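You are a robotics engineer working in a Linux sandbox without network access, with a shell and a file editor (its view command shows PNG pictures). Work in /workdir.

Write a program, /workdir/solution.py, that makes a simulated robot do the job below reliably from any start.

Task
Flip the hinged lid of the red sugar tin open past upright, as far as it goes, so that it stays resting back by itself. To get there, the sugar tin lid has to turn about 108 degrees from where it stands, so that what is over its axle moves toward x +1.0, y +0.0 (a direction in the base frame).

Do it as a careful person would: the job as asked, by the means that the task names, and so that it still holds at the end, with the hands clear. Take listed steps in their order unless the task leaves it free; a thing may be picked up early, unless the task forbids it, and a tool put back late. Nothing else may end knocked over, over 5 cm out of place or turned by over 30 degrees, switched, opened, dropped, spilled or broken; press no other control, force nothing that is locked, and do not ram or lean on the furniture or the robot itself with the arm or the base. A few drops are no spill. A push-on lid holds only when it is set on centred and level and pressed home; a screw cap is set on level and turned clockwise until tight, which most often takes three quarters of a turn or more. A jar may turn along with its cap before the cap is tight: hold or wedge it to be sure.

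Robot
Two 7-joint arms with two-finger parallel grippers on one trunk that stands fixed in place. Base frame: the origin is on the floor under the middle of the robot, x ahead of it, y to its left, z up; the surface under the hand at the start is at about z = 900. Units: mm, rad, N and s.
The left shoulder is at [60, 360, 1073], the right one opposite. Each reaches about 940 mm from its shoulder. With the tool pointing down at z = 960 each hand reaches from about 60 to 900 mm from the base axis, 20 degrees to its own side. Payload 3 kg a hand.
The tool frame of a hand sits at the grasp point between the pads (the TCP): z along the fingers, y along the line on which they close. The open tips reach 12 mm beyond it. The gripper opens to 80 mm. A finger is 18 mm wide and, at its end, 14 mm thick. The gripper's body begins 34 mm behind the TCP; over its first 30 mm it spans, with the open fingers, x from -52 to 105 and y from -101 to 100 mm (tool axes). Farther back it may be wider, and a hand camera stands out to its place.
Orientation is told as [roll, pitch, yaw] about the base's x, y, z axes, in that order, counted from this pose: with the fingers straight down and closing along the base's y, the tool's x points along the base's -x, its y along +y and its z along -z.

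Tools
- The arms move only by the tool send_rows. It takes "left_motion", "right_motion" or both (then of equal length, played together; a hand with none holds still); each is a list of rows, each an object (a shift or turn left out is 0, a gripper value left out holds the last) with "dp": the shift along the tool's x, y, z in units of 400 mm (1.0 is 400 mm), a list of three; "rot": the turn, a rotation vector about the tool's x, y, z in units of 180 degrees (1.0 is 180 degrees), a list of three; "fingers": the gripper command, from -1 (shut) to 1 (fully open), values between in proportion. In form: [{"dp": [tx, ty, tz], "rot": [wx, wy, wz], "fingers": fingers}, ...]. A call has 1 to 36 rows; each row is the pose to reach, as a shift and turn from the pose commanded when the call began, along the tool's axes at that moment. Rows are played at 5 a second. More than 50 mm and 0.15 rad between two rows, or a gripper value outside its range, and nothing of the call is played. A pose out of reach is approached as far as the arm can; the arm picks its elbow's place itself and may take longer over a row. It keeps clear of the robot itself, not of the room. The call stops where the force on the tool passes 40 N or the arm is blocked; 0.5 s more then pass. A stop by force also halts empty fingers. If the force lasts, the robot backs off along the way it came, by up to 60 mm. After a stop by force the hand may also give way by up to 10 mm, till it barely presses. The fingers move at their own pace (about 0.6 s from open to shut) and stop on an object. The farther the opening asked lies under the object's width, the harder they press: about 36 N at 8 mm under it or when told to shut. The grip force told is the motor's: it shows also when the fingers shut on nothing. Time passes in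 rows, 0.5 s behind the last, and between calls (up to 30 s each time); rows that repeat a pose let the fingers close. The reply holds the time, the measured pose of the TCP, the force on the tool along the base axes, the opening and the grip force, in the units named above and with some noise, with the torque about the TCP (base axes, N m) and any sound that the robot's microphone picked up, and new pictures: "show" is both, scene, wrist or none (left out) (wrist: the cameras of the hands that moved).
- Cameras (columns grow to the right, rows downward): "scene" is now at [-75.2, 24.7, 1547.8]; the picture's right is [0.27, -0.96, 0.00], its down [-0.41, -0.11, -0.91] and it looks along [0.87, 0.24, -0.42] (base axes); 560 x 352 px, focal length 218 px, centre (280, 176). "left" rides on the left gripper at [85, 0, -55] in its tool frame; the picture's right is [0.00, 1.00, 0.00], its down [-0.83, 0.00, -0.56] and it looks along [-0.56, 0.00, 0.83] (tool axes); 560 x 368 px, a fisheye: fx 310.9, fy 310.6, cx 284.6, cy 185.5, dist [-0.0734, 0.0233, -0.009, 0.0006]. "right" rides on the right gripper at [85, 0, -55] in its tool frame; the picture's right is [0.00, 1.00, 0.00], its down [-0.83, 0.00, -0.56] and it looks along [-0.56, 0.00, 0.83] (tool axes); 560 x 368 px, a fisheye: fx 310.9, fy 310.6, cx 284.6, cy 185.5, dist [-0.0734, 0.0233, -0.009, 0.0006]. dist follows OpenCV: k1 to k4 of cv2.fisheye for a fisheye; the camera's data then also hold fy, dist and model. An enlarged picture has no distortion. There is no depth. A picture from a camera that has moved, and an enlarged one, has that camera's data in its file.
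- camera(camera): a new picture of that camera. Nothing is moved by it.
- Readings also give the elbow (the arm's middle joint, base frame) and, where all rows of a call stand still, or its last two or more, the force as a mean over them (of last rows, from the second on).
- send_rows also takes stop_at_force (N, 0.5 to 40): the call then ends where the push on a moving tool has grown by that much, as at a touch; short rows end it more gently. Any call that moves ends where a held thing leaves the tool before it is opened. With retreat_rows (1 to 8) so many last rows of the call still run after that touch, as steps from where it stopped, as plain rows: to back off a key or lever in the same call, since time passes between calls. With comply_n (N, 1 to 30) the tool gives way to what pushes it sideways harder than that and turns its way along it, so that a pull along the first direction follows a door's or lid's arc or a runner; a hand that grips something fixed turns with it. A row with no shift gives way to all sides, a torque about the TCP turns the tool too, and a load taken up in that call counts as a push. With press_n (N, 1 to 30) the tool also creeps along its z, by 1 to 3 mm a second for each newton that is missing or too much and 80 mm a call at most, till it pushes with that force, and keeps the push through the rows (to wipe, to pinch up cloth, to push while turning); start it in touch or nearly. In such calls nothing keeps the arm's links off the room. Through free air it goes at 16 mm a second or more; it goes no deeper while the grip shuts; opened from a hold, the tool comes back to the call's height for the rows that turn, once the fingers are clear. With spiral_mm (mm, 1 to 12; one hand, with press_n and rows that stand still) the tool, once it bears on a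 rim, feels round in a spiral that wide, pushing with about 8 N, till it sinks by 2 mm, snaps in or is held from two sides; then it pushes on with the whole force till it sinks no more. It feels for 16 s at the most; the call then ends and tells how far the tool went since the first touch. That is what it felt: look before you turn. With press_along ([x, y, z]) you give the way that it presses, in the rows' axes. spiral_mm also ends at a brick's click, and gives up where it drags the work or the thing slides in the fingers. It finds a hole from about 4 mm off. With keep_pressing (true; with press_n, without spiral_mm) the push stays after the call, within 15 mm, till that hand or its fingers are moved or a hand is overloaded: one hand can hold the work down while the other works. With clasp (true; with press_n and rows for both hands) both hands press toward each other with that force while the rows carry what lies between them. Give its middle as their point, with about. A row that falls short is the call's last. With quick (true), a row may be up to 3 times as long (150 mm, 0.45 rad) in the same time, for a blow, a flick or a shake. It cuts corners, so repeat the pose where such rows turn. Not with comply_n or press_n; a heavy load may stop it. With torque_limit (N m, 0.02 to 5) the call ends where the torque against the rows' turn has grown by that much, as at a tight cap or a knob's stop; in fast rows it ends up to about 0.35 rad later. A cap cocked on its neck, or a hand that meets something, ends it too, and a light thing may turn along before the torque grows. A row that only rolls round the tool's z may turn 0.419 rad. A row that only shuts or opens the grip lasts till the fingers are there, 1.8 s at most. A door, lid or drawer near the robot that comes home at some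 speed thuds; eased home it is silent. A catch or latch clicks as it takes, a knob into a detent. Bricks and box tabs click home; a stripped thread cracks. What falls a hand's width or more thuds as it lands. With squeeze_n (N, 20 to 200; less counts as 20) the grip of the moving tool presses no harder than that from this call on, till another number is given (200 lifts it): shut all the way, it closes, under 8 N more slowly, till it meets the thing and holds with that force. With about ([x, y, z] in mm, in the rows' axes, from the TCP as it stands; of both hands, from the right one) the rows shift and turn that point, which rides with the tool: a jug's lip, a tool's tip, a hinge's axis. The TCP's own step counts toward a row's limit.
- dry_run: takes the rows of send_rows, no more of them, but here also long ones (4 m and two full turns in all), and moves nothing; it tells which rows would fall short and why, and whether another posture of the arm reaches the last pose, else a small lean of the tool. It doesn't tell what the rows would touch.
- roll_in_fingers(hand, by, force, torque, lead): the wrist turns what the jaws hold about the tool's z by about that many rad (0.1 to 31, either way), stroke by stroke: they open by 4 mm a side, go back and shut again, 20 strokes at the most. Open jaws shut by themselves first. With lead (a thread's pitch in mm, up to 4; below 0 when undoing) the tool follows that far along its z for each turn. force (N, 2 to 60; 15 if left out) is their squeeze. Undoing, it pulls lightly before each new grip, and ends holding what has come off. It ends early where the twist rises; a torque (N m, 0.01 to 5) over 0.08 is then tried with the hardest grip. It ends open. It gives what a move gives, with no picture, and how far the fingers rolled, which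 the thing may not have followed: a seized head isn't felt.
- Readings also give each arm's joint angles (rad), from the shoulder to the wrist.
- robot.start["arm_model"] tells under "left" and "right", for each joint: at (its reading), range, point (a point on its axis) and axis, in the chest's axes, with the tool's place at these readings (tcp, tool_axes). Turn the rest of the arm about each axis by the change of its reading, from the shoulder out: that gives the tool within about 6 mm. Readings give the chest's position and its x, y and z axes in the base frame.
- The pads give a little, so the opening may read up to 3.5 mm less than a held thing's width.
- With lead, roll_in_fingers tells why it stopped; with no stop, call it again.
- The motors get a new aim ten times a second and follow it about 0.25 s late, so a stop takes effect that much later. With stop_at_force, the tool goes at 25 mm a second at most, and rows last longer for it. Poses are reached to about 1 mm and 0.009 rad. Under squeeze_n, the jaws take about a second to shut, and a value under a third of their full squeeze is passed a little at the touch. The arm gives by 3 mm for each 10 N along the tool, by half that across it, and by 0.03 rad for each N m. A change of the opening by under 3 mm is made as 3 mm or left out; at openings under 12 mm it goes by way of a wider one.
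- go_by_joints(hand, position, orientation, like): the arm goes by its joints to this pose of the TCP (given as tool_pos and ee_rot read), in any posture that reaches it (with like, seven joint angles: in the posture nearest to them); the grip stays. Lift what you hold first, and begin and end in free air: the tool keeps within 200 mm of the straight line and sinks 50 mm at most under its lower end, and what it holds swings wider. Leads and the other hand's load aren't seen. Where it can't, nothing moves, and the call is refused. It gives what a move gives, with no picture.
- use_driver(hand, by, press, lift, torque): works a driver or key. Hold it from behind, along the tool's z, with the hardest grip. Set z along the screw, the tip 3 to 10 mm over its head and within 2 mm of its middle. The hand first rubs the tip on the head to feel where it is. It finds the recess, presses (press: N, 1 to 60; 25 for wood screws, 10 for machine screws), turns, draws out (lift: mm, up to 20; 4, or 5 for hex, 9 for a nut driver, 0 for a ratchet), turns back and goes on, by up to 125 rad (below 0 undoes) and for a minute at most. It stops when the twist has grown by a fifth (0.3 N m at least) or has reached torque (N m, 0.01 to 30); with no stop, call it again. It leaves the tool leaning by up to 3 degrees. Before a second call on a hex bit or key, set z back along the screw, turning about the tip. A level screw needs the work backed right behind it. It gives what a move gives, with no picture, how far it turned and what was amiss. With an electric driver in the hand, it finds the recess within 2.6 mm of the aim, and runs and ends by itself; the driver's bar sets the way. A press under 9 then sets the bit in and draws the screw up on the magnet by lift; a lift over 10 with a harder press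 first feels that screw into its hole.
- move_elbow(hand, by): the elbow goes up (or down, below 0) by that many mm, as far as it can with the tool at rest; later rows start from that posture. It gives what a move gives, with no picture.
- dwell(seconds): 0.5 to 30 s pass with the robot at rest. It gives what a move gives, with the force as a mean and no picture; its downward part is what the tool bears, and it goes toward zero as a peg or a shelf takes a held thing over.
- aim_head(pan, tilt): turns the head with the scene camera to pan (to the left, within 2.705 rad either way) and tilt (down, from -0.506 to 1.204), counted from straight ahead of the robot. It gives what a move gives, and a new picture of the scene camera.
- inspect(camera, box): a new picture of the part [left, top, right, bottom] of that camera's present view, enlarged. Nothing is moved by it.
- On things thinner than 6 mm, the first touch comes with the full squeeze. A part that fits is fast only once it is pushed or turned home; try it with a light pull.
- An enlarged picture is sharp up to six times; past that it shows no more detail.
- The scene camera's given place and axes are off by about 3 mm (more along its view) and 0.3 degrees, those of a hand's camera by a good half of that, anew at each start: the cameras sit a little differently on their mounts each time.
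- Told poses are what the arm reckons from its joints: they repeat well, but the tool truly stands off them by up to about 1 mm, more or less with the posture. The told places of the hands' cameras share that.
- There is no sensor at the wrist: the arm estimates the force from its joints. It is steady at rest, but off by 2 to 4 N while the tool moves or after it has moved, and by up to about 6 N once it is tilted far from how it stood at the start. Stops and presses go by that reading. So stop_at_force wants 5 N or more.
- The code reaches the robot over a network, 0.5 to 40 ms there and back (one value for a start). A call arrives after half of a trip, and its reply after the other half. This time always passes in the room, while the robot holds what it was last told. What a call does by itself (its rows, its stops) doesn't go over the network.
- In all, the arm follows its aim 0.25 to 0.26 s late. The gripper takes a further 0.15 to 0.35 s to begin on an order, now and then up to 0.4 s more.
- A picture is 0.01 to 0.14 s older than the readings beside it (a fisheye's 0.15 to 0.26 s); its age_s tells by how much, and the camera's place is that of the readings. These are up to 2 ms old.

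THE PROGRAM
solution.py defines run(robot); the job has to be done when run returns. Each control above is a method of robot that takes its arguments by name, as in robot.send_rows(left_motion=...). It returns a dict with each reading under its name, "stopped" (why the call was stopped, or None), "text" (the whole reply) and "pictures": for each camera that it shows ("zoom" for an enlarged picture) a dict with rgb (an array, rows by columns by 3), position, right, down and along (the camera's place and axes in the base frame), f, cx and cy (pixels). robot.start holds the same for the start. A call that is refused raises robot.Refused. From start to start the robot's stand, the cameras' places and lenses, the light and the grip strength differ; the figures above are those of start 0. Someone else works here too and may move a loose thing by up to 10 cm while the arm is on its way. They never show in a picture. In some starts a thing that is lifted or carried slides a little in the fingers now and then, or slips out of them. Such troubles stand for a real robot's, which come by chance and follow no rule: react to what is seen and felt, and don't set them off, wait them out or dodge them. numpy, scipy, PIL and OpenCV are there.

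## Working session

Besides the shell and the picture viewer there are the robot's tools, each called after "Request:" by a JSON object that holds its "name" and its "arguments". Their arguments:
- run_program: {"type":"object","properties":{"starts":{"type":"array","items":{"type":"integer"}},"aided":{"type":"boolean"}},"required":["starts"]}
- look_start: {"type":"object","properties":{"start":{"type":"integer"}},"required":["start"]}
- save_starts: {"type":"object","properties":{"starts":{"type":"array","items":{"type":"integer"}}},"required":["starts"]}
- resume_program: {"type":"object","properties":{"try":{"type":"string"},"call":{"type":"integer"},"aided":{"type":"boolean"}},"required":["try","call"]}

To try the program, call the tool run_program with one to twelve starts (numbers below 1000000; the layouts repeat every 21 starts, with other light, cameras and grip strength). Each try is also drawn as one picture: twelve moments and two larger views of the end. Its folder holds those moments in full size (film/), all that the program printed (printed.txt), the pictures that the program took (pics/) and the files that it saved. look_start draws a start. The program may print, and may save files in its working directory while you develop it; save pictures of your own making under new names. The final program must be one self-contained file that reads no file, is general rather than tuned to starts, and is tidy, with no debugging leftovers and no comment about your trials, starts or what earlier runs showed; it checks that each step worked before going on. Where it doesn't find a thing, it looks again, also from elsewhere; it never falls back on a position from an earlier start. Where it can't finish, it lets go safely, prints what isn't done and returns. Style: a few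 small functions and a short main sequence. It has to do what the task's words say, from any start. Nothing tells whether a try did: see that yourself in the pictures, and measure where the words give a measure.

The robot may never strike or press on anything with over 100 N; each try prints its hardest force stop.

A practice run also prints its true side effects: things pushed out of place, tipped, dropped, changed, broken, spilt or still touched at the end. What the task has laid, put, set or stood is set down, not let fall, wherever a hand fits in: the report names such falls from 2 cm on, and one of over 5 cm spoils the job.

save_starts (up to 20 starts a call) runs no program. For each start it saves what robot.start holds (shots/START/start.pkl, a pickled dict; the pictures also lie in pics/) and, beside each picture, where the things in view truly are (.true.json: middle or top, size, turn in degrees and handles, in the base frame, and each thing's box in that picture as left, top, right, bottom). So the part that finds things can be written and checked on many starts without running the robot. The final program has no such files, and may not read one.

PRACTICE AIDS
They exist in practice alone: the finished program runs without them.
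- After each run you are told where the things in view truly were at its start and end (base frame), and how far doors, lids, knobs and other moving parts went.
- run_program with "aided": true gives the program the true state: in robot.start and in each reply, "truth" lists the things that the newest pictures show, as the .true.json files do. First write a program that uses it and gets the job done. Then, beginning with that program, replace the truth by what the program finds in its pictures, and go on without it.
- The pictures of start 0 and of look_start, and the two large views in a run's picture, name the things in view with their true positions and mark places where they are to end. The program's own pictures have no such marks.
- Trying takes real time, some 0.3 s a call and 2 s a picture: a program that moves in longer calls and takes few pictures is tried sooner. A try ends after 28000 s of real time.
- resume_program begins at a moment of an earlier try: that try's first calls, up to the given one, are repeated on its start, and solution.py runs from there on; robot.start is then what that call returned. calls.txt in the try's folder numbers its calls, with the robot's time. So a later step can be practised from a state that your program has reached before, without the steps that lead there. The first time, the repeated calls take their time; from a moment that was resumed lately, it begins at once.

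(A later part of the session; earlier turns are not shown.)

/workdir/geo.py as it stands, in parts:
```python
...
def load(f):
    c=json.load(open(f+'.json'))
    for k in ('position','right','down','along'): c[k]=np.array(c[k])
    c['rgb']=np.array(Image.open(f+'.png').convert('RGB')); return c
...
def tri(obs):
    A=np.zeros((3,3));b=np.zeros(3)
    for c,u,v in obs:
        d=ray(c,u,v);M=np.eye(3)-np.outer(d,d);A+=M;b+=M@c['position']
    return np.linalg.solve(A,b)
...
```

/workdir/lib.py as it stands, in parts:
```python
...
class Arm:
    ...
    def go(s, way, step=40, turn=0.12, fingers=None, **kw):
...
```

View /workdir/pics/a.png

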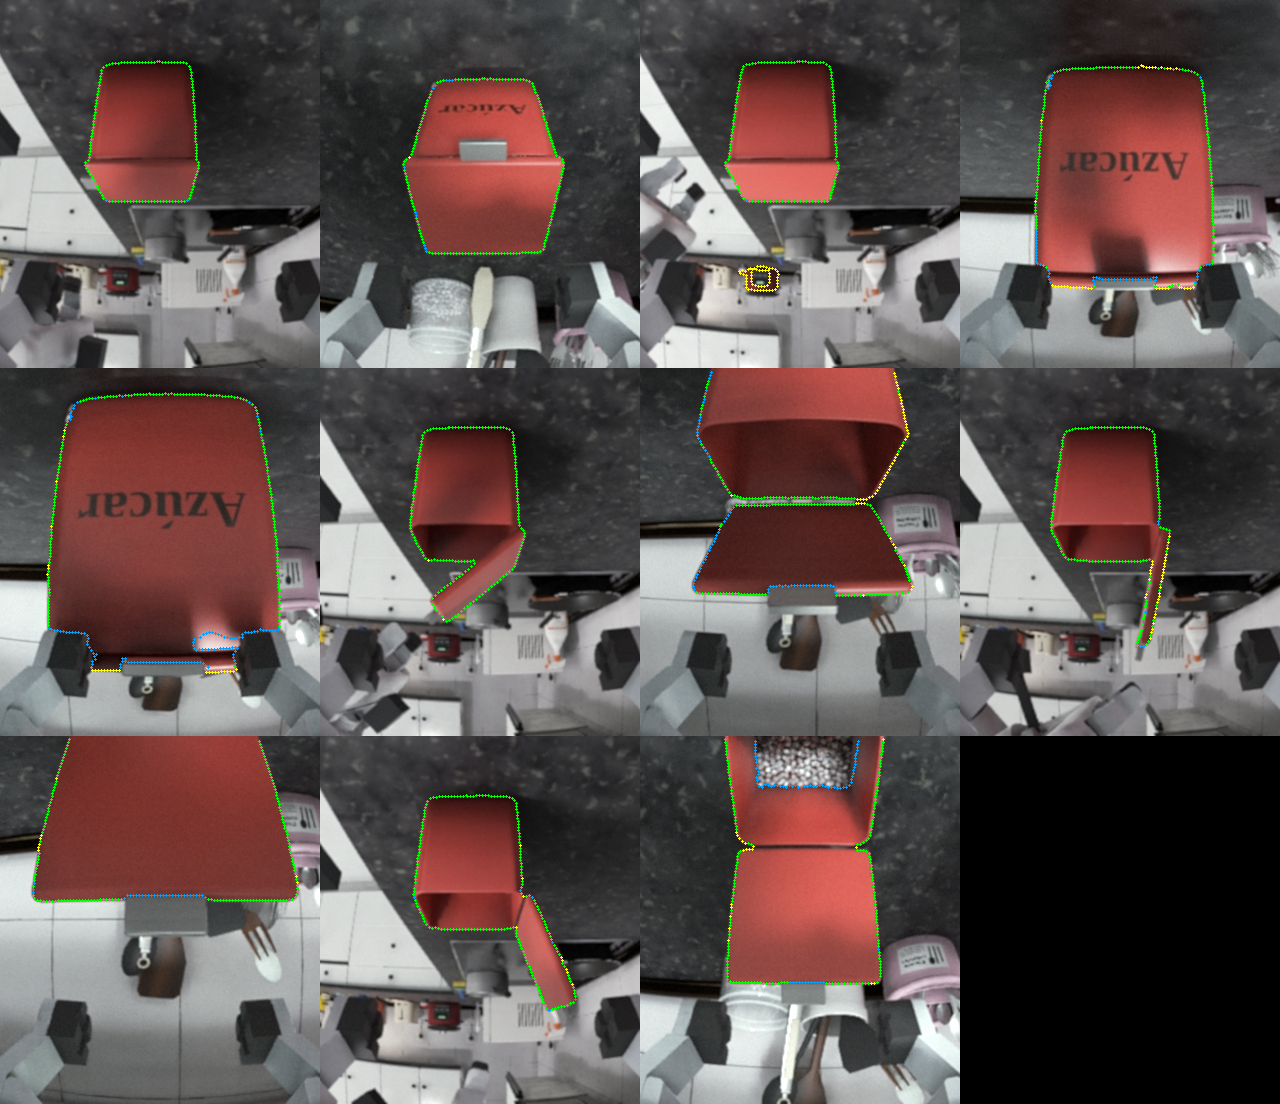

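View /workdir/pics/b.png

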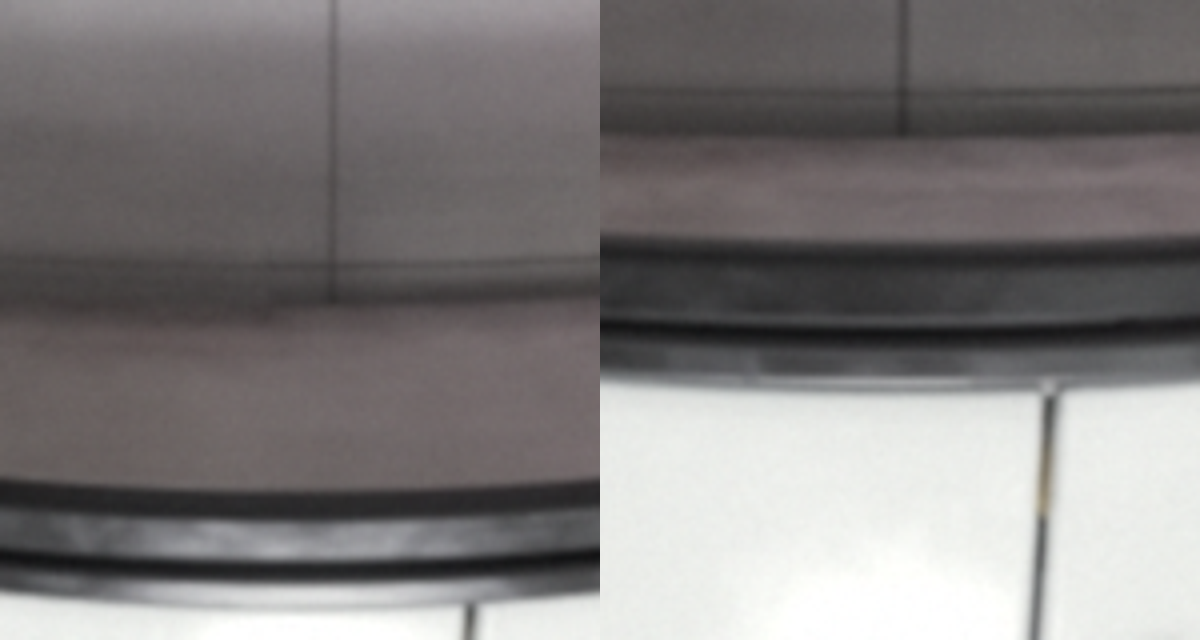

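```bash
cd /workdir; python3 - <<'E'
from geo import *
P='runs/010_start0/pics/'
a,b=load(P+'004_left'),load(P+'008_left')
for n,u,v in (('pelmet back',329.75,267.5),('pelmet front',336.75,272),('door',359,305.5)): print(n,tri([(a,284,u),(b,284,v)]).round())
E
cat > main.py <<'E'
"""Flip the hinged lid of the red sugar tin open as far as it goes.

The tin is light and loose, and its lid has a catch and a stiff hinge. The right
hand pinches the lid's tab and turns with the lid in a few strokes. The left hand
pins the tin down at the hinge until the catch lets go, and otherwise watches from
the side. Lengths are in mm, angles in degrees.
"""
from collections import namedtuple

import cv2
import numpy as np
from scipy.optimize import least_squares
from scipy.spatial.transform import Rotation

# The tin's frame lies in the middle of the hinge: x away from the tab, y along the hinge.
Tin = namedtuple("Tin", "x y z yaw angle")
View = namedtuple("View", "eye focal outlines grid red")

HINGE_HEIGHT = 1022.0
LID_LENGTH, LID_THICKNESS, TAB_WIDTH = 102.0, 6.0, 28.0
SHUT, UNLATCHED, OPEN, PAST_STOP = 3.0, 7.0, 108.0, 113.0
STROKE = 40.0
STANDOFF = 35.0
AROUND_TAB = 0.3
RIGHT_SHOULDER = np.array([60.0, -360.0])
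HEAD_AIMS = [(0.0, 0.7), (0.5, 0.7), (-0.5, 0.7), (0.0, 1.0), (0.0, 0.4)]


class Trouble(Exception):
    """A step did not work."""


def turn(axes, angles):
    return Rotation.from_euler(axes, angles, degrees=True)


def rounded_slab(back, front, half_width, bottom, top, radius):
    arc = [(radius * (1 - np.cos(a)), half_width - radius * (1 - np.sin(a)))
           for a in np.radians([0, 30, 60, 90])]
    return np.array([(x, side * y, z) for inset, y in arc for x in (back - inset, front + inset)
                     for side in (-1, 1) for z in (bottom, top)])


BODY = rounded_slab(-1.0, -101.5, 50.4, -119.0, -3.5, 14.0)
LID = rounded_slab(-1.5, -100.8, 50.3, 0.2, 5.6, 1.5)
FINGERS_DOWN = turn("y", 180)


# ---------------------------------------------------------------- seeing

def red_mask(rgb):
    """Red pixels, with the edge put where the redness has fallen to half."""
    r, g, b = cv2.GaussianBlur(rgb.astype(np.float32), (0, 0), 0.7).transpose(2, 0, 1)
    redness = r - np.maximum(g, b)
    core = ((redness > np.maximum(0.3 * r, 14)) & (np.abs(g - b) < redness / 3)).astype(np.uint8)
    near = np.ones((5, 5), np.uint8)
    strong = redness > 0.5 * cv2.dilate(redness, np.ones((7, 7), np.uint8))
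    return cv2.erode(core, near) | (cv2.dilate(core, near) & strong)


def rays(picture, pixels):
    focal = [picture["f"], picture.get("fy", picture["f"])]
    flat = (pixels + 0.5 - [picture["cx"], picture["cy"]]) / focal
    if picture.get("model") == "fisheye":
        flat = cv2.fisheye.undistortPoints(flat[None], np.eye(3), np.array(picture["dist"]))[0]
    out = flat @ np.array([picture["right"], picture["down"]]) + picture["along"]
    return out / np.linalg.norm(out, axis=1, keepdims=True)


def make_view(picture):
    """A picture as rays: along each red patch's outline, and a grid that tells red from not."""
    mask = red_mask(picture["rgb"])
    height, width = mask.shape
    contours = cv2.findContours(mask, cv2.RETR_EXTERNAL, cv2.CHAIN_APPROX_NONE)[0]
    outlines = []
    for contour in sorted(contours, key=cv2.contourArea, reverse=True):
        pixels = contour[::2, 0]
        pixels = pixels[((pixels > 2) & (pixels < [width - 3, height - 3])).all(axis=1)]
        if len(pixels) > 25:
            outlines.append(rays(picture, pixels))
    grid = np.mgrid[0:width:5, 0:height:5].reshape(2, -1)
    return View(np.array(picture["position"]), picture["f"], outlines,
                rays(picture, grid.T), mask[grid[1], grid[0]])


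def beyond_outline(tin, view, directions):
    """By how many pixels each ray passes outside the tin (negative inside)."""
    frame = turn("z", tin.yaw)
    distances = []
    for part in (frame.apply(BODY), (frame * turn("y", tin.angle)).apply(LID)):
        corners = part + tin[:3] - view.eye
        across, along, depth = np.linalg.svd([corners.mean(axis=0)])[2][::-1] @ corners.T
        flat = np.float32([across / depth, along / depth]).T.copy()
        hull = corners[cv2.convexHull(flat, returnPoints=False).ravel()]
        normals = np.cross(hull, np.roll(hull, 1, axis=0))
        normals *= -np.sign(normals @ corners.mean(axis=0))[:, None]
        normals /= np.linalg.norm(normals, axis=1, keepdims=True)
        distances.append((directions @ normals.T).max(axis=1))
    return np.min(distances, axis=0) * view.focal


def fit(tin, views):
    """Move a guessed tin onto the red outlines near it; None if it does not explain them."""
    edges = [[edge for edge in view.outlines if beyond_outline(tin, view, edge).min() < 40]
             for view in views]
    if not all(edges):
        return None
    edges = [np.vstack(edge) for edge in edges]

    def errors(values):
        pixels = [beyond_outline(Tin(*values), view, edge) for view, edge in zip(views, edges)]
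        return np.concatenate(pixels + [[values[2] - HINGE_HEIGHT]])

    for scale in (8.0, 3.0, 1.0):
        tin = min((tin._replace(angle=a) for a in [tin.angle, *range(0, 112, 3)]),
                  key=lambda t: np.log1p((errors(t) / scale) ** 2).sum())
        step = least_squares(lambda d: errors(d + tin), np.ones(5), loss="cauchy", f_scale=scale,
                             diff_step=0.01, ftol=1e-4, max_nfev=30).x
        tin = Tin(*(step + tin))
    covered = [view.red[beyond_outline(tin, view, view.grid) < 0] for view in views]
    if any(len(red) < 20 or red.mean() < 0.6 for red in covered):
        return None
    return tin if np.mean(np.abs(errors(tin)) < 2.5) > 0.55 else None


def guesses(views, known):
    """The known tin, then a tin on the counter behind each of the larger red patches."""
    if known:
        yield known
    for view in views:
        for outline in view.outlines[:3]:
            ray = outline.mean(axis=0)
            if ray[2] < -0.2:
                middle = view.eye + ray * (HINGE_HEIGHT - 55 - view.eye[2]) / ray[2]
                yield Tin(middle[0] + 50, middle[1], HINGE_HEIGHT, 0.0, 0.0)


def locate(pictures, known=None):
    views = [make_view(picture) for picture in pictures]
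    return next(filter(None, (fit(guess, views) for guess in guesses(views, known))), None)


def search(robot):
    """Find the tin with the head camera, turning the head until it shows."""
    for pan, tilt in HEAD_AIMS:
        robot.aim_head(pan=pan, tilt=tilt)
        tin = locate([robot.camera(camera="scene")["pictures"]["scene"]])
        if tin:
            return tin
    raise Trouble("the red tin is not to be seen")


def look(robot, tin, cameras=("left", "right")):
    """Measure the tin and its lid's angle with the hand cameras, once the arms are still."""
    robot.dwell(seconds=0.5)
    seen = locate([robot.camera(camera=name)["pictures"][name] for name in cameras], tin)
    if not seen:
        raise Trouble("the hand cameras do not show the tin standing where it was")
    return seen


def same_place(a, b):
    return np.hypot(a.x - b.x, a.y - b.y) < 8 and abs(a.yaw - b.yaw) < 5 and abs(a.angle - b.angle) < 6


# ---------------------------------------------------------------- moving

class Hand:
    """One arm, moved through poses (position, Rotation) in the base frame."""

    def __init__(self, robot, name):
        self.robot, self.name, self.reading = robot, name, robot.start

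    def pose(self):
        return (np.array(self.reading[self.name + "_tool_pos"]),
                Rotation.from_euler("xyz", self.reading[self.name + "_ee_rot"]) * FINGERS_DOWN)

    def rows(self, poses):
        position, rotation = self.pose()
        return [{"dp": (rotation.inv().apply(p - position) / 400).tolist(),
                 "rot": ((rotation.inv() * r).as_rotvec() / np.pi).tolist()} for p, r in poses]

    def send(self, rows, **options):
        self.reading = self.robot.send_rows(**{self.name + "_motion": rows}, **options)
        if self.reading["stopped"]:
            raise Trouble(f"the {self.name} hand was stopped: {self.reading['stopped']}")

    def reaches(self, poses):
        reply = self.robot.dry_run(**{self.name + "_motion": self.rows(poses)})
        return "fall short" not in reply["text"]

    def move(self, *goals, step=35.0, slack=5.0, **options):
        """Go straight from goal to goal, and check that the last one was reached."""
        path = [self.pose()]
        for position, rotation in goals:
            start, facing = path[-1]
            swing = (facing.inv() * rotation).as_rotvec()
            count = 1 + int(max(np.linalg.norm(position - start) / step, np.linalg.norm(swing) / 0.11))
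            path += [(start + part * (position - start), facing * Rotation.from_rotvec(part * swing))
                     for part in np.arange(1, count + 1) / count]
        for first in range(1, len(path), 36):
            poses = path[first:first + 36]
            self.send(self.rows(poses), **options)
            position, rotation = self.pose()
            if (np.linalg.norm(position - poses[-1][0]) > slack
                    or (rotation.inv() * poses[-1][1]).magnitude() > 0.06):
                raise Trouble(f"the {self.name} hand fell short of its goal")

    def grip(self, fingers):
        self.send([{"fingers": fingers}] * 5)

    def holds_tab(self):
        return abs(self.reading[self.name + "_width"] - TAB_WIDTH) < 5


def by_tin(tin, offset, pitch=0.0, lean=0.0, spin=0.0):
    """A tool pose in the tin's frame: fingers pitched toward +x, and leaning toward -y."""
    frame = turn("z", tin.yaw)
    return frame.apply(offset) + tin[:3], frame * turn("zyx", [spin, -pitch, -lean]) * FINGERS_DOWN


def at_tab(tin, angle, slant, out=0.0):
    """The pose that pinches the tab at a lid angle, the fingers slanted from the lid's normal."""
    finger_corner = 9 * abs(np.cos(np.radians(slant))) + 12 * np.sin(np.radians(slant))
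    offset = [-(LID_LENGTH + 2.5 + finger_corner + out), 0.0, LID_THICKNESS / 2]
    return by_tin(tin, turn("y", angle).apply(offset), pitch=slant - angle)


def arc(tin, first, last, slant, step=2.5):
    return [at_tab(tin, a, slant) for a in np.linspace(first, last, 2 + int(abs(last - first) / step))[1:]]


def front_post(tin):
    return by_tin(tin, [-135, 0, 130], pitch=15)


def side_post(tin):
    return by_tin(tin, [-50, 190, 95], lean=35, spin=-90)


# ---------------------------------------------------------------- the steps

def take_posts(robot, opener, holder):
    """Find the tin and bring both hands to where they watch it; follow it if it is moved."""
    tin = search(robot)
    for _ in range(4):
        position, rotation = side_post(tin)
        under_cupboards = np.minimum(position, [holder.pose()[0][0], np.inf, np.inf])
        holder.move((under_cupboards, rotation), (position, rotation))
        opener.move(front_post(tin))
        aimed, tin = tin, look(robot, tin)
        if np.hypot(tin.x - aimed.x, tin.y - aimed.y) < 30:
            return tin
    raise Trouble("the tin does not stay in one place")


def plan_stroke(opener, tin):
    """The lid angle to turn to, and a slant of the fingers at which the arm can follow."""
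    left_over = PAST_STOP - tin.angle
    last = tin.angle + left_over / np.ceil(left_over / STROKE)
    if tin.angle < SHUT:
        slant = np.interp(tin.x, [500, 750], [32, 54])
    else:
        reach = np.linalg.norm(at_tab(tin, last, 90)[0][:2] - RIGHT_SHOULDER)
        slant = last + np.interp(reach, [650, 830], [0, 38])
    for change in (0, -8, 8, -16, 16):
        way = [at_tab(tin, tin.angle, slant + change, STANDOFF)]
        if opener.reaches(way + arc(tin, tin.angle, last, slant + change, step=10)):
            return last, slant + change
    raise Trouble("the arm cannot follow the lid from here")


def pinch_tab(robot, opener, tin, slant):
    """Close in on the tab, making sure that the tin has stayed, and pinch it."""
    opener.move(at_tab(tin, tin.angle, slant, STANDOFF))
    seen = look(robot, tin)
    if not same_place(seen, tin):
        raise Trouble("the tin has been moved")
    opener.move(at_tab(seen, seen.angle, slant, STANDOFF / 2), at_tab(seen, seen.angle, slant),
                step=8, stop_at_force=10)
    opener.grip(-1)
    if not opener.holds_tab():
        raise Trouble("the fingers missed the tab")
    return seen


def free_catch(robot, opener, holder, tin, slant):
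    """Pin the tin down over its hinge and lift the pinched tab until the catch has let go."""
    def over_hinge(aside, up):
        return by_tin(tin, [3, aside, up], pitch=min(slant - 50, 0), lean=15, spin=-180)

    holder.grip(-1)
    holder.move(over_hinge(150, 70), over_hinge(15, 50))
    holder.move(over_hinge(15, 28), step=8)
    down = holder.pose()[1].inv().apply([0, 0, -1])
    holder.send([{}] * 10, press_n=25, press_along=down.tolist(), keep_pressing=True)
    if abs(holder.pose()[0][2] - tin.z - 20) > 7 or holder.reading["left_wrist_force"][2] < 15:
        raise Trouble("the left hand does not bear on the hinge")
    opener.move(*arc(tin, tin.angle, UNLATCHED, slant, step=0.7))
    if not opener.holds_tab() or look(robot, tin._replace(angle=UNLATCHED), ["right"]).angle < SHUT:
        opener.move(at_tab(tin, 0, slant), step=2)
        raise Trouble("the catch did not let go")
    holder.move(over_hinge(15, 55), step=8, slack=20)
    holder.move(over_hinge(150, 70), side_post(tin))
    holder.grip(1)
    return tin._replace(angle=UNLATCHED)


def stroke(robot, opener, holder, tin):
    """Pinch the tab, turn the lid part of its way, let go and measure where it rests."""
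    last, slant = plan_stroke(opener, tin)
    tin = pinch_tab(robot, opener, tin, slant)
    if tin.angle < SHUT:
        tin = free_catch(robot, opener, holder, tin, slant)
    opener.move(*arc(tin, tin.angle, last, slant), slack=8)
    opener.grip(AROUND_TAB)
    opener.move(at_tab(tin, last, slant, STANDOFF), step=10)
    return look(robot, tin._replace(angle=last))


def let_go(opener, holder, tin):
    """Open both hands and draw them away from wherever they are, the holding hand last."""
    for hand, fingers, post in ((opener, AROUND_TAB, front_post), (holder, 1, side_post)):
        try:
            if hand is opener:
                hand.grip(fingers)
            if tin:
                position, rotation = hand.pose()
                outward = position - tin[:3]
                position = position + STANDOFF * outward / np.linalg.norm(outward)
                hand.move((position, rotation), step=10, slack=20)
                hand.move(post(tin))
            hand.grip(fingers)
        except (Trouble, hand.robot.Refused) as trouble:
            print("While drawing back:", trouble)


def run(robot):
    opener, holder = Hand(robot, "right"), Hand(robot, "left")
    tin = None
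    for _ in range(5):
        try:
            opener.grip(AROUND_TAB)
            tin = take_posts(robot, opener, holder)
            for _ in range(6):
                if tin.angle < OPEN:
                    tin = stroke(robot, opener, holder, tin)
            opener.move(front_post(tin))
            tin = look(robot, tin)
            if tin.angle >= OPEN:
                print(f"Done: the lid rests open at {tin.angle:.0f} degrees.")
                return
            raise Trouble(f"the lid rests at only {tin.angle:.0f} degrees")
        except (Trouble, robot.Refused) as trouble:
            print("Trouble:", trouble)
            let_go(opener, holder, tin)
    print("Not done: the lid of the sugar tin is not fully open.")
E
cat > t2.py <<'E'
import pickle,json,time,numpy as np,main as M
from geo import load
for i in range(40):
    s=pickle.load(open(f'shots/{i}/start.pkl','rb'))
    piv=[t for t in json.load(open(f'shots/{i}/pics/000_scene.true.json'))['things'] if t['name']=='sugar tin lid'][0]['pivot']
    out=[]
    for cams in (['scene'],['left','right']):
        t0=time.time(); t=M.locate([s['pictures'][c] for c in cams])
        out.append('None' if t is None else str((np.array(t)-[*piv,0,0]).round(1))+' %.1fs'%(time.time()-t0))
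    print(i,*out)
P='runs/010_start0/pics/'
for a,b,tr in [(13,14,[651,0,1022,0,0]),(19,20,[651,0,1022,0,0]),(None,42,[652,0,1022,0,3.8]),(None,47,[651,0,1022,0,9.2]),(64,65,[651,-1,1022,0,40.3]),(78,79,[652,-1,1022,0,78.4]),(92,93,[654,-1,1022,0,109.9])]:
    pics=([load(P+'%03d_left'%a)] if a else [])+[load(P+'%03d_right'%b)]
    for k in (M.Tin(*(np.array(tr)+[5,5,0,3,10])),None):
        t0=time.time();t=M.locate(pics,k); print(a,b,None if t is None else (np.array(t)-tr).round(1),'%.1fs'%(time.time()-t0))
E
python3 t2.py
```

```text
pelmet back [ 788.  259. 1413.]
pelmet front [ 761.  259. 1410.]
door [ 775.  259. 1465.]
0 [ 0.4  0.1 -0.2  0.  35.7] 0.1s [-2.2  1.9 -0.5 -0.  -1.7] 0.1s
1 [12.1  1.1  0.3  0.  70. ] 0.1s [-0.3  1.4  0.3  0.2 -1.9] 0.1s
2 [ 11.2   8.    0.    0.3 116. ] 0.1s [-2.  -1.2  5.2 -1.9 -4.2] 0.1s
3 [-4.  -2.1 -0.2  0.4 34.6] 0.1s [-1.1  0.8  9.2  0.5 63. ] 0.1s
4 [ 8.6 -3.6 -0.2 -0.2 36.3] 0.1s [-0.8 -0.6  6.1 -0.1 59. ] 0.2s
5 [ 6.9 -1.6 -0.1  0.6 35.9] 0.1s [-1.7  4.7  4.2  0.7 -2.2] 0.1s
6 [ 7.9  4.2 -0.1 -0.5 35.2] 0.1s [ 0.3  1.2  7.1  0.1 53.8] 0.2s
7 [ 5.5 -3.9 -0.3 -1.4 39.6] 0.1s [ 0.7 -1.9  1.9 -0.3 -1.7] 0.1s
8 [ 7.6 -1.5 -0.2  0.5 49.7] 0.1s [ 2.9 -2.1  2.4 -0.9 -3.4] 0.1s
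9 [ 5.  -2.8 -0.1 -0.9 34.5] 0.1s [-0.4  0.8  4.  -0.5 -3.1] 0.1s
10 [15.1 -0.9 -0.1 -1.  60.5] 0.1s [-1.7 -0.4  6.7  0.2 -3.7] 0.1s
11 [ 2.7 -0.9 -0.1 -0.2 47.8] 0.1s [-0.2 -0.2  4.9  0.5 62.5] 0.1s
12 [ 7.6 -0.2 -0.1 -0.7 41.7] 0.1s [-1.6 -0.5  4.1  1.4 -2.1] 0.1s
13 [ 8.4  9.2 -0.1  0.4 36. ] 0.1s [ 1.2 -1.2  5.8 -0.8 65.6] 0.1s
14 [ 2.  -4.3 -0.3 -0.9 36.3] 0.1s [-1.4 -2.1  7.  -0.2 57.7] 0.2s
15 [10.8 -2.4 -0.2  0.3 -1.1] 0.1s [-0.2  2.7  8.2 -0.  55.2] 0.2s
16 [13.4 -2.9 -0.2 -0.7 35.5] 0.1s [-2.   1.3  4.2  0.1 -1.7] 0.1s
17 None [-0.8 -0.6  3.1  0.5 -2.9] 0.1s
18 [12.4 -3.1 -0.  -0.7 42.9] 0.1s [-0.1 -0.6  2.6  0.1 -2.1] 0.1s
19 [ 7.  -1.1 -0.1  0.1 40.7] 0.1s [-0.9  0.4  7.4  0.3 -2.5] 0.1s
20 [ 8.9  0.2 -0.2 -0.6 35. ] 0.1s [-1.2  0.3 10.9  0.1 56.7] 0.1s
21 [ 10.6  -3.2  -0.3  -0.1 -33.2] 0.1s [ 2.1  1.2 -0.9  0.7 -1.8] 0.1s
22 [11.1  1.5 -0.4 -0.2 40. ] 0.1s [ 1.1 -0.7  4.8 -1.1 -3.4] 0.1s
23 [ 7.4  1.4 -0.3 -0.8 -9.5] 0.1s [-1.4 -0.8  7.4  0.3 77.4] 0.1s
24 [16.1 -6.  -0.4 -0.5 -8.3] 0.1s [ 2.7 -2.9 -0.4 -0.4 -1.5] 0.1s
25 [ 9.  -3.  -0.   0.6 39.8] 0.1s [ 0.8 -1.3 -0.3  0.2 -2. ] 0.1s
26 [ 0.3  0.8 -0.2  0.6 36.6] 0.1s [ 2.1  0.1  3.1 -1.  -3.1] 0.3s
27 [ 4.8 -1.6 -0.1 -0.5 33.1] 0.1s [ 0.7  1.8  1.1 -0.1 -1.2] 0.1s
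28 [ 7.5  7.3 -0.6  0.4  2.1] 0.1s [ 0.4  0.3  3.1 -0.2 -0.9] 0.1s
29 [14.   4.5 -0.2 -1.  35.4] 0.1s [-1.1 -0.2  0.6  0.1 -2.1] 0.2s
30 [ 4.  -4.4 -0.2 -0.6 33.3] 0.1s [-2.4 -0.6  1.2 -0.6 -1.3] 0.1s
31 [ 4.8 -4.4 -0.  -0.3 34.7] 0.1s [ 1.7  0.6  0.2 -0.1 -1.5] 0.1s
32 [-5.4  5.5 -0.1  0.2 34.8] 0.1s [-0.8  1.9  2.6  0.4 -1.6] 0.1s
33 [ 1.8 -2.6 -0.3  0.1 45.1] 0.1s [ 0.4 -3.2  3.8  0.2 51.6] 0.2s
34 [12.3 -2.2 -0.1 -0.9 52.1] 0.1s [-0.9  1.   0.4  0.1 -1.1] 0.1s
35 [ 3.1 -2.4 -0.1 -0.5 35.3] 0.1s [ 1.8  1.  -1.5 -0.1 -2.1] 0.1s
36 [ 6.3 -1.4 -0.  -0.1 35.2] 0.1s [-1.3  1.1  3.1  0.8 -2.5] 0.1s
37 [ 4.9 -1.7 -0.1 -0.  35.8] 0.1s [-1.9  1.4 10.5  0.2 64.8] 0.2s
38 [ 15.8   3.5 -10.    0.1   4.2] 0.1s [ 0.2 -0.3  5.9  0.2 68.3] 0.2s
39 [10.7 -1.5 -0.1  0.  36.1] 0.1s [-0.5 -1.8  1.8 -0.5 -1.3] 0.1s
13 14 [ 0.6 -0.2 -1.4  0.1 -0.6] 0.1s
13 14 [ 0.6 -0.2 -1.4  0.1 -0.6] 0.1s
19 20 [ 0.6  0.2 -1.   0.4 -1.6] 0.2s
19 20 [ 0.6  0.2 -1.   0.4 -1.6] 0.2s
None 42 [-1.5 -0.9  1.4  0.1 -0.6] 0.1s
None 42 [-1.5 -0.9  1.4  0.1 -0.6] 0.1s
None 47 [-0.6  0.1 -0.1  0.6 -0. ] 0.1s
None 47 [-0.6  0.1 -0.1  0.6 -0. ] 0.1s
64 65 [ 0.5  0.1 -1.  -0.3  0.2] 0.1s
64 65 [ 0.5  0.1 -1.  -0.3  0.2] 0.2s
78 79 [ 0.1 -0.3 -0.8 -1.7 -0.2] 0.2s
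78 79 [ 0.1 -0.3 -0.8 -1.7 -0.2] 0.2s
92 93 [ 0.9 -0.9 -1.5 -0.4  0.4] 0.1s
92 93 [ 0.9 -0.9 -1.5 -0.4  0.4] 0.1s
```

```bash
cd /workdir; python3 - <<'E'
s=open('main.py').read()
old=s[s.index("    for scale in (8.0, 3.0, 1.0):"):s.index("    covered = [view.red")]
new='''    for scale in (12.0, 4.0, 1.5):
        tin = min((tin._replace(angle=a) for a in [tin.angle, *range(0, 112, 3)]),
                  key=lambda t: np.arctan((errors(t) / scale) ** 2).sum())
        x, y, z, yaw, angle = least_squares(errors, tin, loss="arctan", f_scale=scale, max_nfev=30).x
        tin = Tin(x, y, z, yaw, abs(angle))
'''
new=new.replace("abs(angle)","max(angle, 0.0)")
s=s.replace(old,new)
s=s.replace('''        pixels = [beyond_outline(Tin(*values), view, edge) for view, edge in zip(views, edges)]
        return np.concatenate(pixels + [[values[2] - HINGE_HEIGHT]])
''','''        model = Tin(*values)
        pixels = [beyond_outline(model, view, edge) for view, edge in zip(views, edges)]
        priors = [np.full(10, (model.z - HINGE_HEIGHT) / 10), np.full(100, min(model.angle, 0.0))]
        return np.concatenate(pixels + priors)
''')
s=s.replace("np.mean(np.abs(errors(tin)) < 2.5)","np.mean(np.abs(errors(tin)[:-110]) < 2.5)")
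open('main.py','w').write(s)
E
python3 t2.py | awk 'NR<22 || NR>40'; python3 - <<'E'
import pickle,numpy as np,main as M,cv2
from PIL import Image
ims=[]
for i in (17,1,2,22):
    p=pickle.load(open(f'/workdir/shots/{i}/start.pkl','rb'))['pictures']['scene']; m=M.red_mask(p['rgb'])
    v=M.make_view(p); print([len(o) for o in v.outlines], p['f'])
    ys,xs=np.nonzero(cv2.erode(m,np.ones((9,9),np.uint8))); y,x=int(ys.mean()),int(xs.mean())
    a=p['rgb'][y-40:y+40,x-35:x+35]; b=np.dstack([m[y-40:y+40,x-35:x+35]*255]*3)
    ims.append(cv2.resize(np.vstack([a,b]),None,fx=4,fy=4,interpolation=0))
Image.fromarray(np.hstack(ims)).save('/workdir/pics/a.png')
E
```

```text
0 [ 2.5  0.1 -2.1  0.2 35.9] 0.1s [-2.1  1.9 -1.6 -0.   0. ] 0.1s
1 [13.2  1.2 -0.4  0.  69. ] 0.1s [-0.1  1.7 -1.2  0.2  0. ] 0.1s
2 [ 11.    8.    0.2   0.3 117.1] 0.1s [-1.9  0.4  0.9 -1.7  0. ] 0.2s
3 [-1.5 -2.4 -2.8  0.3 34.9] 0.1s [-0.8  0.6  0.5  0.6  0. ] 0.1s
4 [12.8 -3.3 -6.1 -0.   0. ] 0.1s [-0.9 -0.6  6.1 -0.2 58.9] 0.2s
5 [ 8.1 -1.7 -1.1  0.5 36. ] 0.1s [-1.6  5.   2.   0.8  0. ] 0.1s
6 [ 9.8  4.3 -1.8 -0.4 45.2] 0.1s [ 1.1  0.9 -1.3 -0.2  0. ] 0.1s
7 [ 6.8 -4.2 -1.6 -1.4 51. ] 0.1s [ 0.9 -1.7  0.5 -0.3  0. ] 0.1s
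8 [12.  -1.5 -6.1  0.4  0. ] 0.1s [ 4.2 -1.  -0.9 -0.3  0. ] 0.2s
9 [ 6.4 -2.8 -1.3 -1.  34.7] 0.1s [ 0.5  1.5  1.1 -0.6  0. ] 0.2s
10 [16.5 -1.  -1.4 -0.9 70.6] 0.1s [-1.3 -0.   3.4  0.1  0. ] 0.2s
11 [ 3.4 -0.8 -0.8 -0.1 53.6] 0.1s [-0.1 -0.2  4.8  0.6 62.4] 0.2s
12 [ 9.5 -0.2 -1.7 -0.7 49.4] 0.1s [-1.3 -0.6  2.1  1.4  0. ] 0.1s
13 [ 9.7  9.2 -1.4  0.4 36.2] 0.1s [ 1.1 -1.1  5.7 -0.8 65.5] 0.1s
14 [ 5.3 -4.2 -3.7 -0.9 36.5] 0.1s [-0.6 -2.4 -1.4 -0.4  0. ] 0.1s
15 [13.2 -2.4 -2.5  0.4  1.8] 0.1s [ 0.4  2.9 -0.6 -0.2  0. ] 0.1s
16 [15.  -2.8 -1.5 -0.7 36.4] 0.1s [-1.8  1.4  2.8  0.1  0. ] 0.1s
17 None [-0.7 -0.4  0.3  0.3  0. ] 0.2s
18 [13.2 -2.8 -0.9 -0.4 46.8] 0.1s [-0.  -0.4  0.9  0.3  0. ] 0.1s
19 [ 8.  -1.1 -1.   0.1 48.5] 0.1s [-0.8  0.3  4.9  0.2  0. ] 0.2s
20 [11.2  0.1 -2.4 -0.6 35.2] 0.1s [-0.6  0.5  2.   0.1  0. ] 0.1s
13 14 [ 0.6 -0.2 -1.6  0.1  0. ] 0.1s
13 14 [ 0.6 -0.2 -1.6  0.1  0. ] 0.1s
19 20 [ 0.6  0.3 -1.1  0.5  1. ] 0.1s
19 20 [ 0.6  0.3 -1.1  0.5  1. ] 0.1s
None 42 [-1.5 -0.9  1.4  0.1 -0.5] 0.1s
None 42 [-1.5 -0.9  1.4  0.1 -0.5] 0.1s
None 47 [-0.5 -0.1 -0.2  0.4  0.1] 0.1s
None 47 [-0.5 -0.1 -0.2  0.4  0.1] 0.1s
64 65 [ 0.5  0.1 -1.  -0.3  0.2] 0.2s
64 65 [ 0.5  0.1 -1.  -0.3  0.2] 0.2s
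78 79 [ 0.1 -0.3 -0.8 -1.8 -0.2] 0.1s
78 79 [ 0.1 -0.3 -0.8 -1.8 -0.2] 0.2s
92 93 [ 0.9 -0.9 -1.6 -0.4  0.4] 0.1s
92 93 [ 0.9 -0.9 -1.6 -0.4  0.4] 0.1s
[87] 286.7
[75] 254.7
[69] 235.8
[63] 214.0
```

View /workdir/pics/a.png

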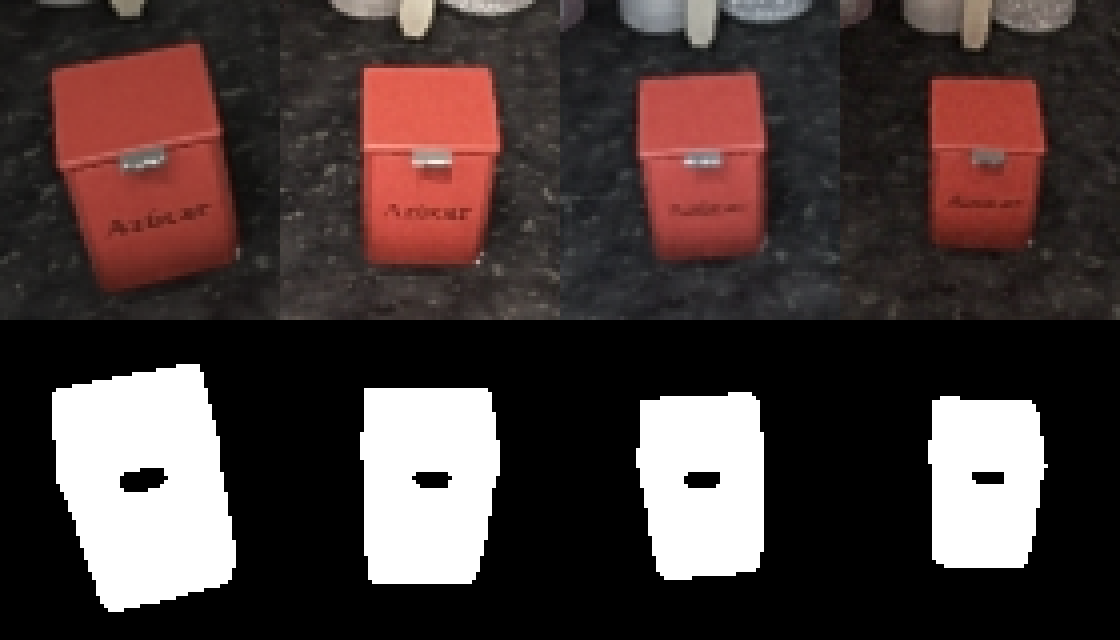

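```bash
cd /workdir; python3 - <<'E'
s=open('main.py').read()
old=s[s.index("    for scale in (12.0, 4.0, 1.5):"):s.index("        x, y, z, yaw, angle =")]
new='''    def cost(model, scale):
        not_red = sum((beyond_outline(model, view, view.grid[view.red == 0]) < -scale).sum() for view in views)
        return np.arctan((errors(model) / scale) ** 2).sum() + 0.3 * not_red

    for scale in (12.0, 4.0, 1.5):
        tin = min((tin._replace(angle=a) for a in [tin.angle, *range(0, 112, 3)]),
                  key=lambda model: cost(model, scale))
'''
s=s.replace(old,new)
old=s[s.index("    opener.move(*arc(tin, tin.angle, last, slant), slack=8)"):s.index("def let_go")]
new='''    opener.move(*arc(tin, tin.angle, last, slant), slack=8)
    seen = look(robot, tin._replace(angle=last))
    opener.grip(AROUND_TAB)
    opener.move(at_tab(tin, last, slant, STANDOFF), step=10)
    return seen


'''
s=s.replace(old,new)
open('main.py','w').write(s)
E
python3 t2.py | awk 'NR<4 || NR==18 || NR>44' ; python3 t2.py | grep -c None
cat > dbg.py <<'E'

_run, _look = run, look
class _Spy:
    def __init__(s, r): s.r, s.start, s.Refused, s.T, s.st = r, r.start, r.Refused, {}, r.start
    def __getattr__(s, n):
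        def f(**k):
            o = getattr(s.r, n)(**k)
            if 'time' in o and 'right_tool_pos' in o: s.st = o
            if n == 'camera': s.T.update({t['name']: t for t in o.get('truth', [])})
            extra = [x for x in o['text'].split('\n') if not x.startswith(('left_', 'right_', 'chest', 'head', 'time', 'every row')) and 'allow a turn' not in x]
            if extra and n != 'camera': print('  [%s]' % n, extra)
            return o
        return f
def look(robot, tin, cameras=("left", "right")):
    try: t = _look(robot, tin, cameras)
    except Trouble: t = None
    l, b, st = robot.T.get('sugar tin lid'), robot.T.get('sugar tin', {}), robot.st
    msg = 't%.0f est %s' % (st['time'], t and np.round(t, 1).tolist())
    if l: msg += ' true %s %s yaw %s tilt %s' % ([int(x) for x in l['pivot']], l['now'], b.get('yaw'), b.get('tilt'))
    print(msg, 'F', np.round(st['right_wrist_force']).astype(int).tolist(), 'w', st['right_width'], round(st['right_finger_force']), 'q7', st['right_joint angles'][6])
    if t is None: raise Trouble("the hand cameras do not show the tin standing where it was")
    return t
def run(robot): _run(_Spy(robot))
E
cat main.py dbg.py > solution.py
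```

```text
0 [ 2.5  0.1 -2.1  0.2 35.9] 0.2s [-2.1  1.9 -1.6 -0.   0. ] 0.5s
1 [13.   1.3 -0.3  0.  78.9] 0.3s [-0.1  1.7 -1.2  0.2  0. ] 0.5s
2 [12.9  7.2 -3.1 -0.2  2.9] 0.2s [-1.9  0.4  0.9 -1.7  0. ] 0.5s
17 [11.5  9.9 -4.  -0.1  1.4] 0.2s [-0.7 -0.4  0.3  0.3  0. ] 0.5s
None 42 [-1.5 -0.8  1.4  0.1 -2.5] 0.3s
None 42 [-1.5 -0.8  1.4  0.1 -2.5] 0.2s
None 47 [-0.5 -0.2 -0.2  0.4 -2. ] 0.3s
None 47 [-0.5 -0.2 -0.2  0.4 -2. ] 0.2s
64 65 [ 0.5  0.1 -1.  -0.3  0.2] 0.5s
64 65 [ 0.5  0.1 -1.  -0.3  0.2] 0.5s
78 79 [ 0.1 -0.3 -0.8 -1.8 -0.2] 0.5s
78 79 [ 0.1 -0.3 -0.8 -1.8 -0.2] 0.5s
92 93 [ 0.9 -0.9 -1.6 -0.4  0.4] 0.6s
92 93 [ 0.9 -0.9 -1.6 -0.4  0.4] 0.6s
4
```

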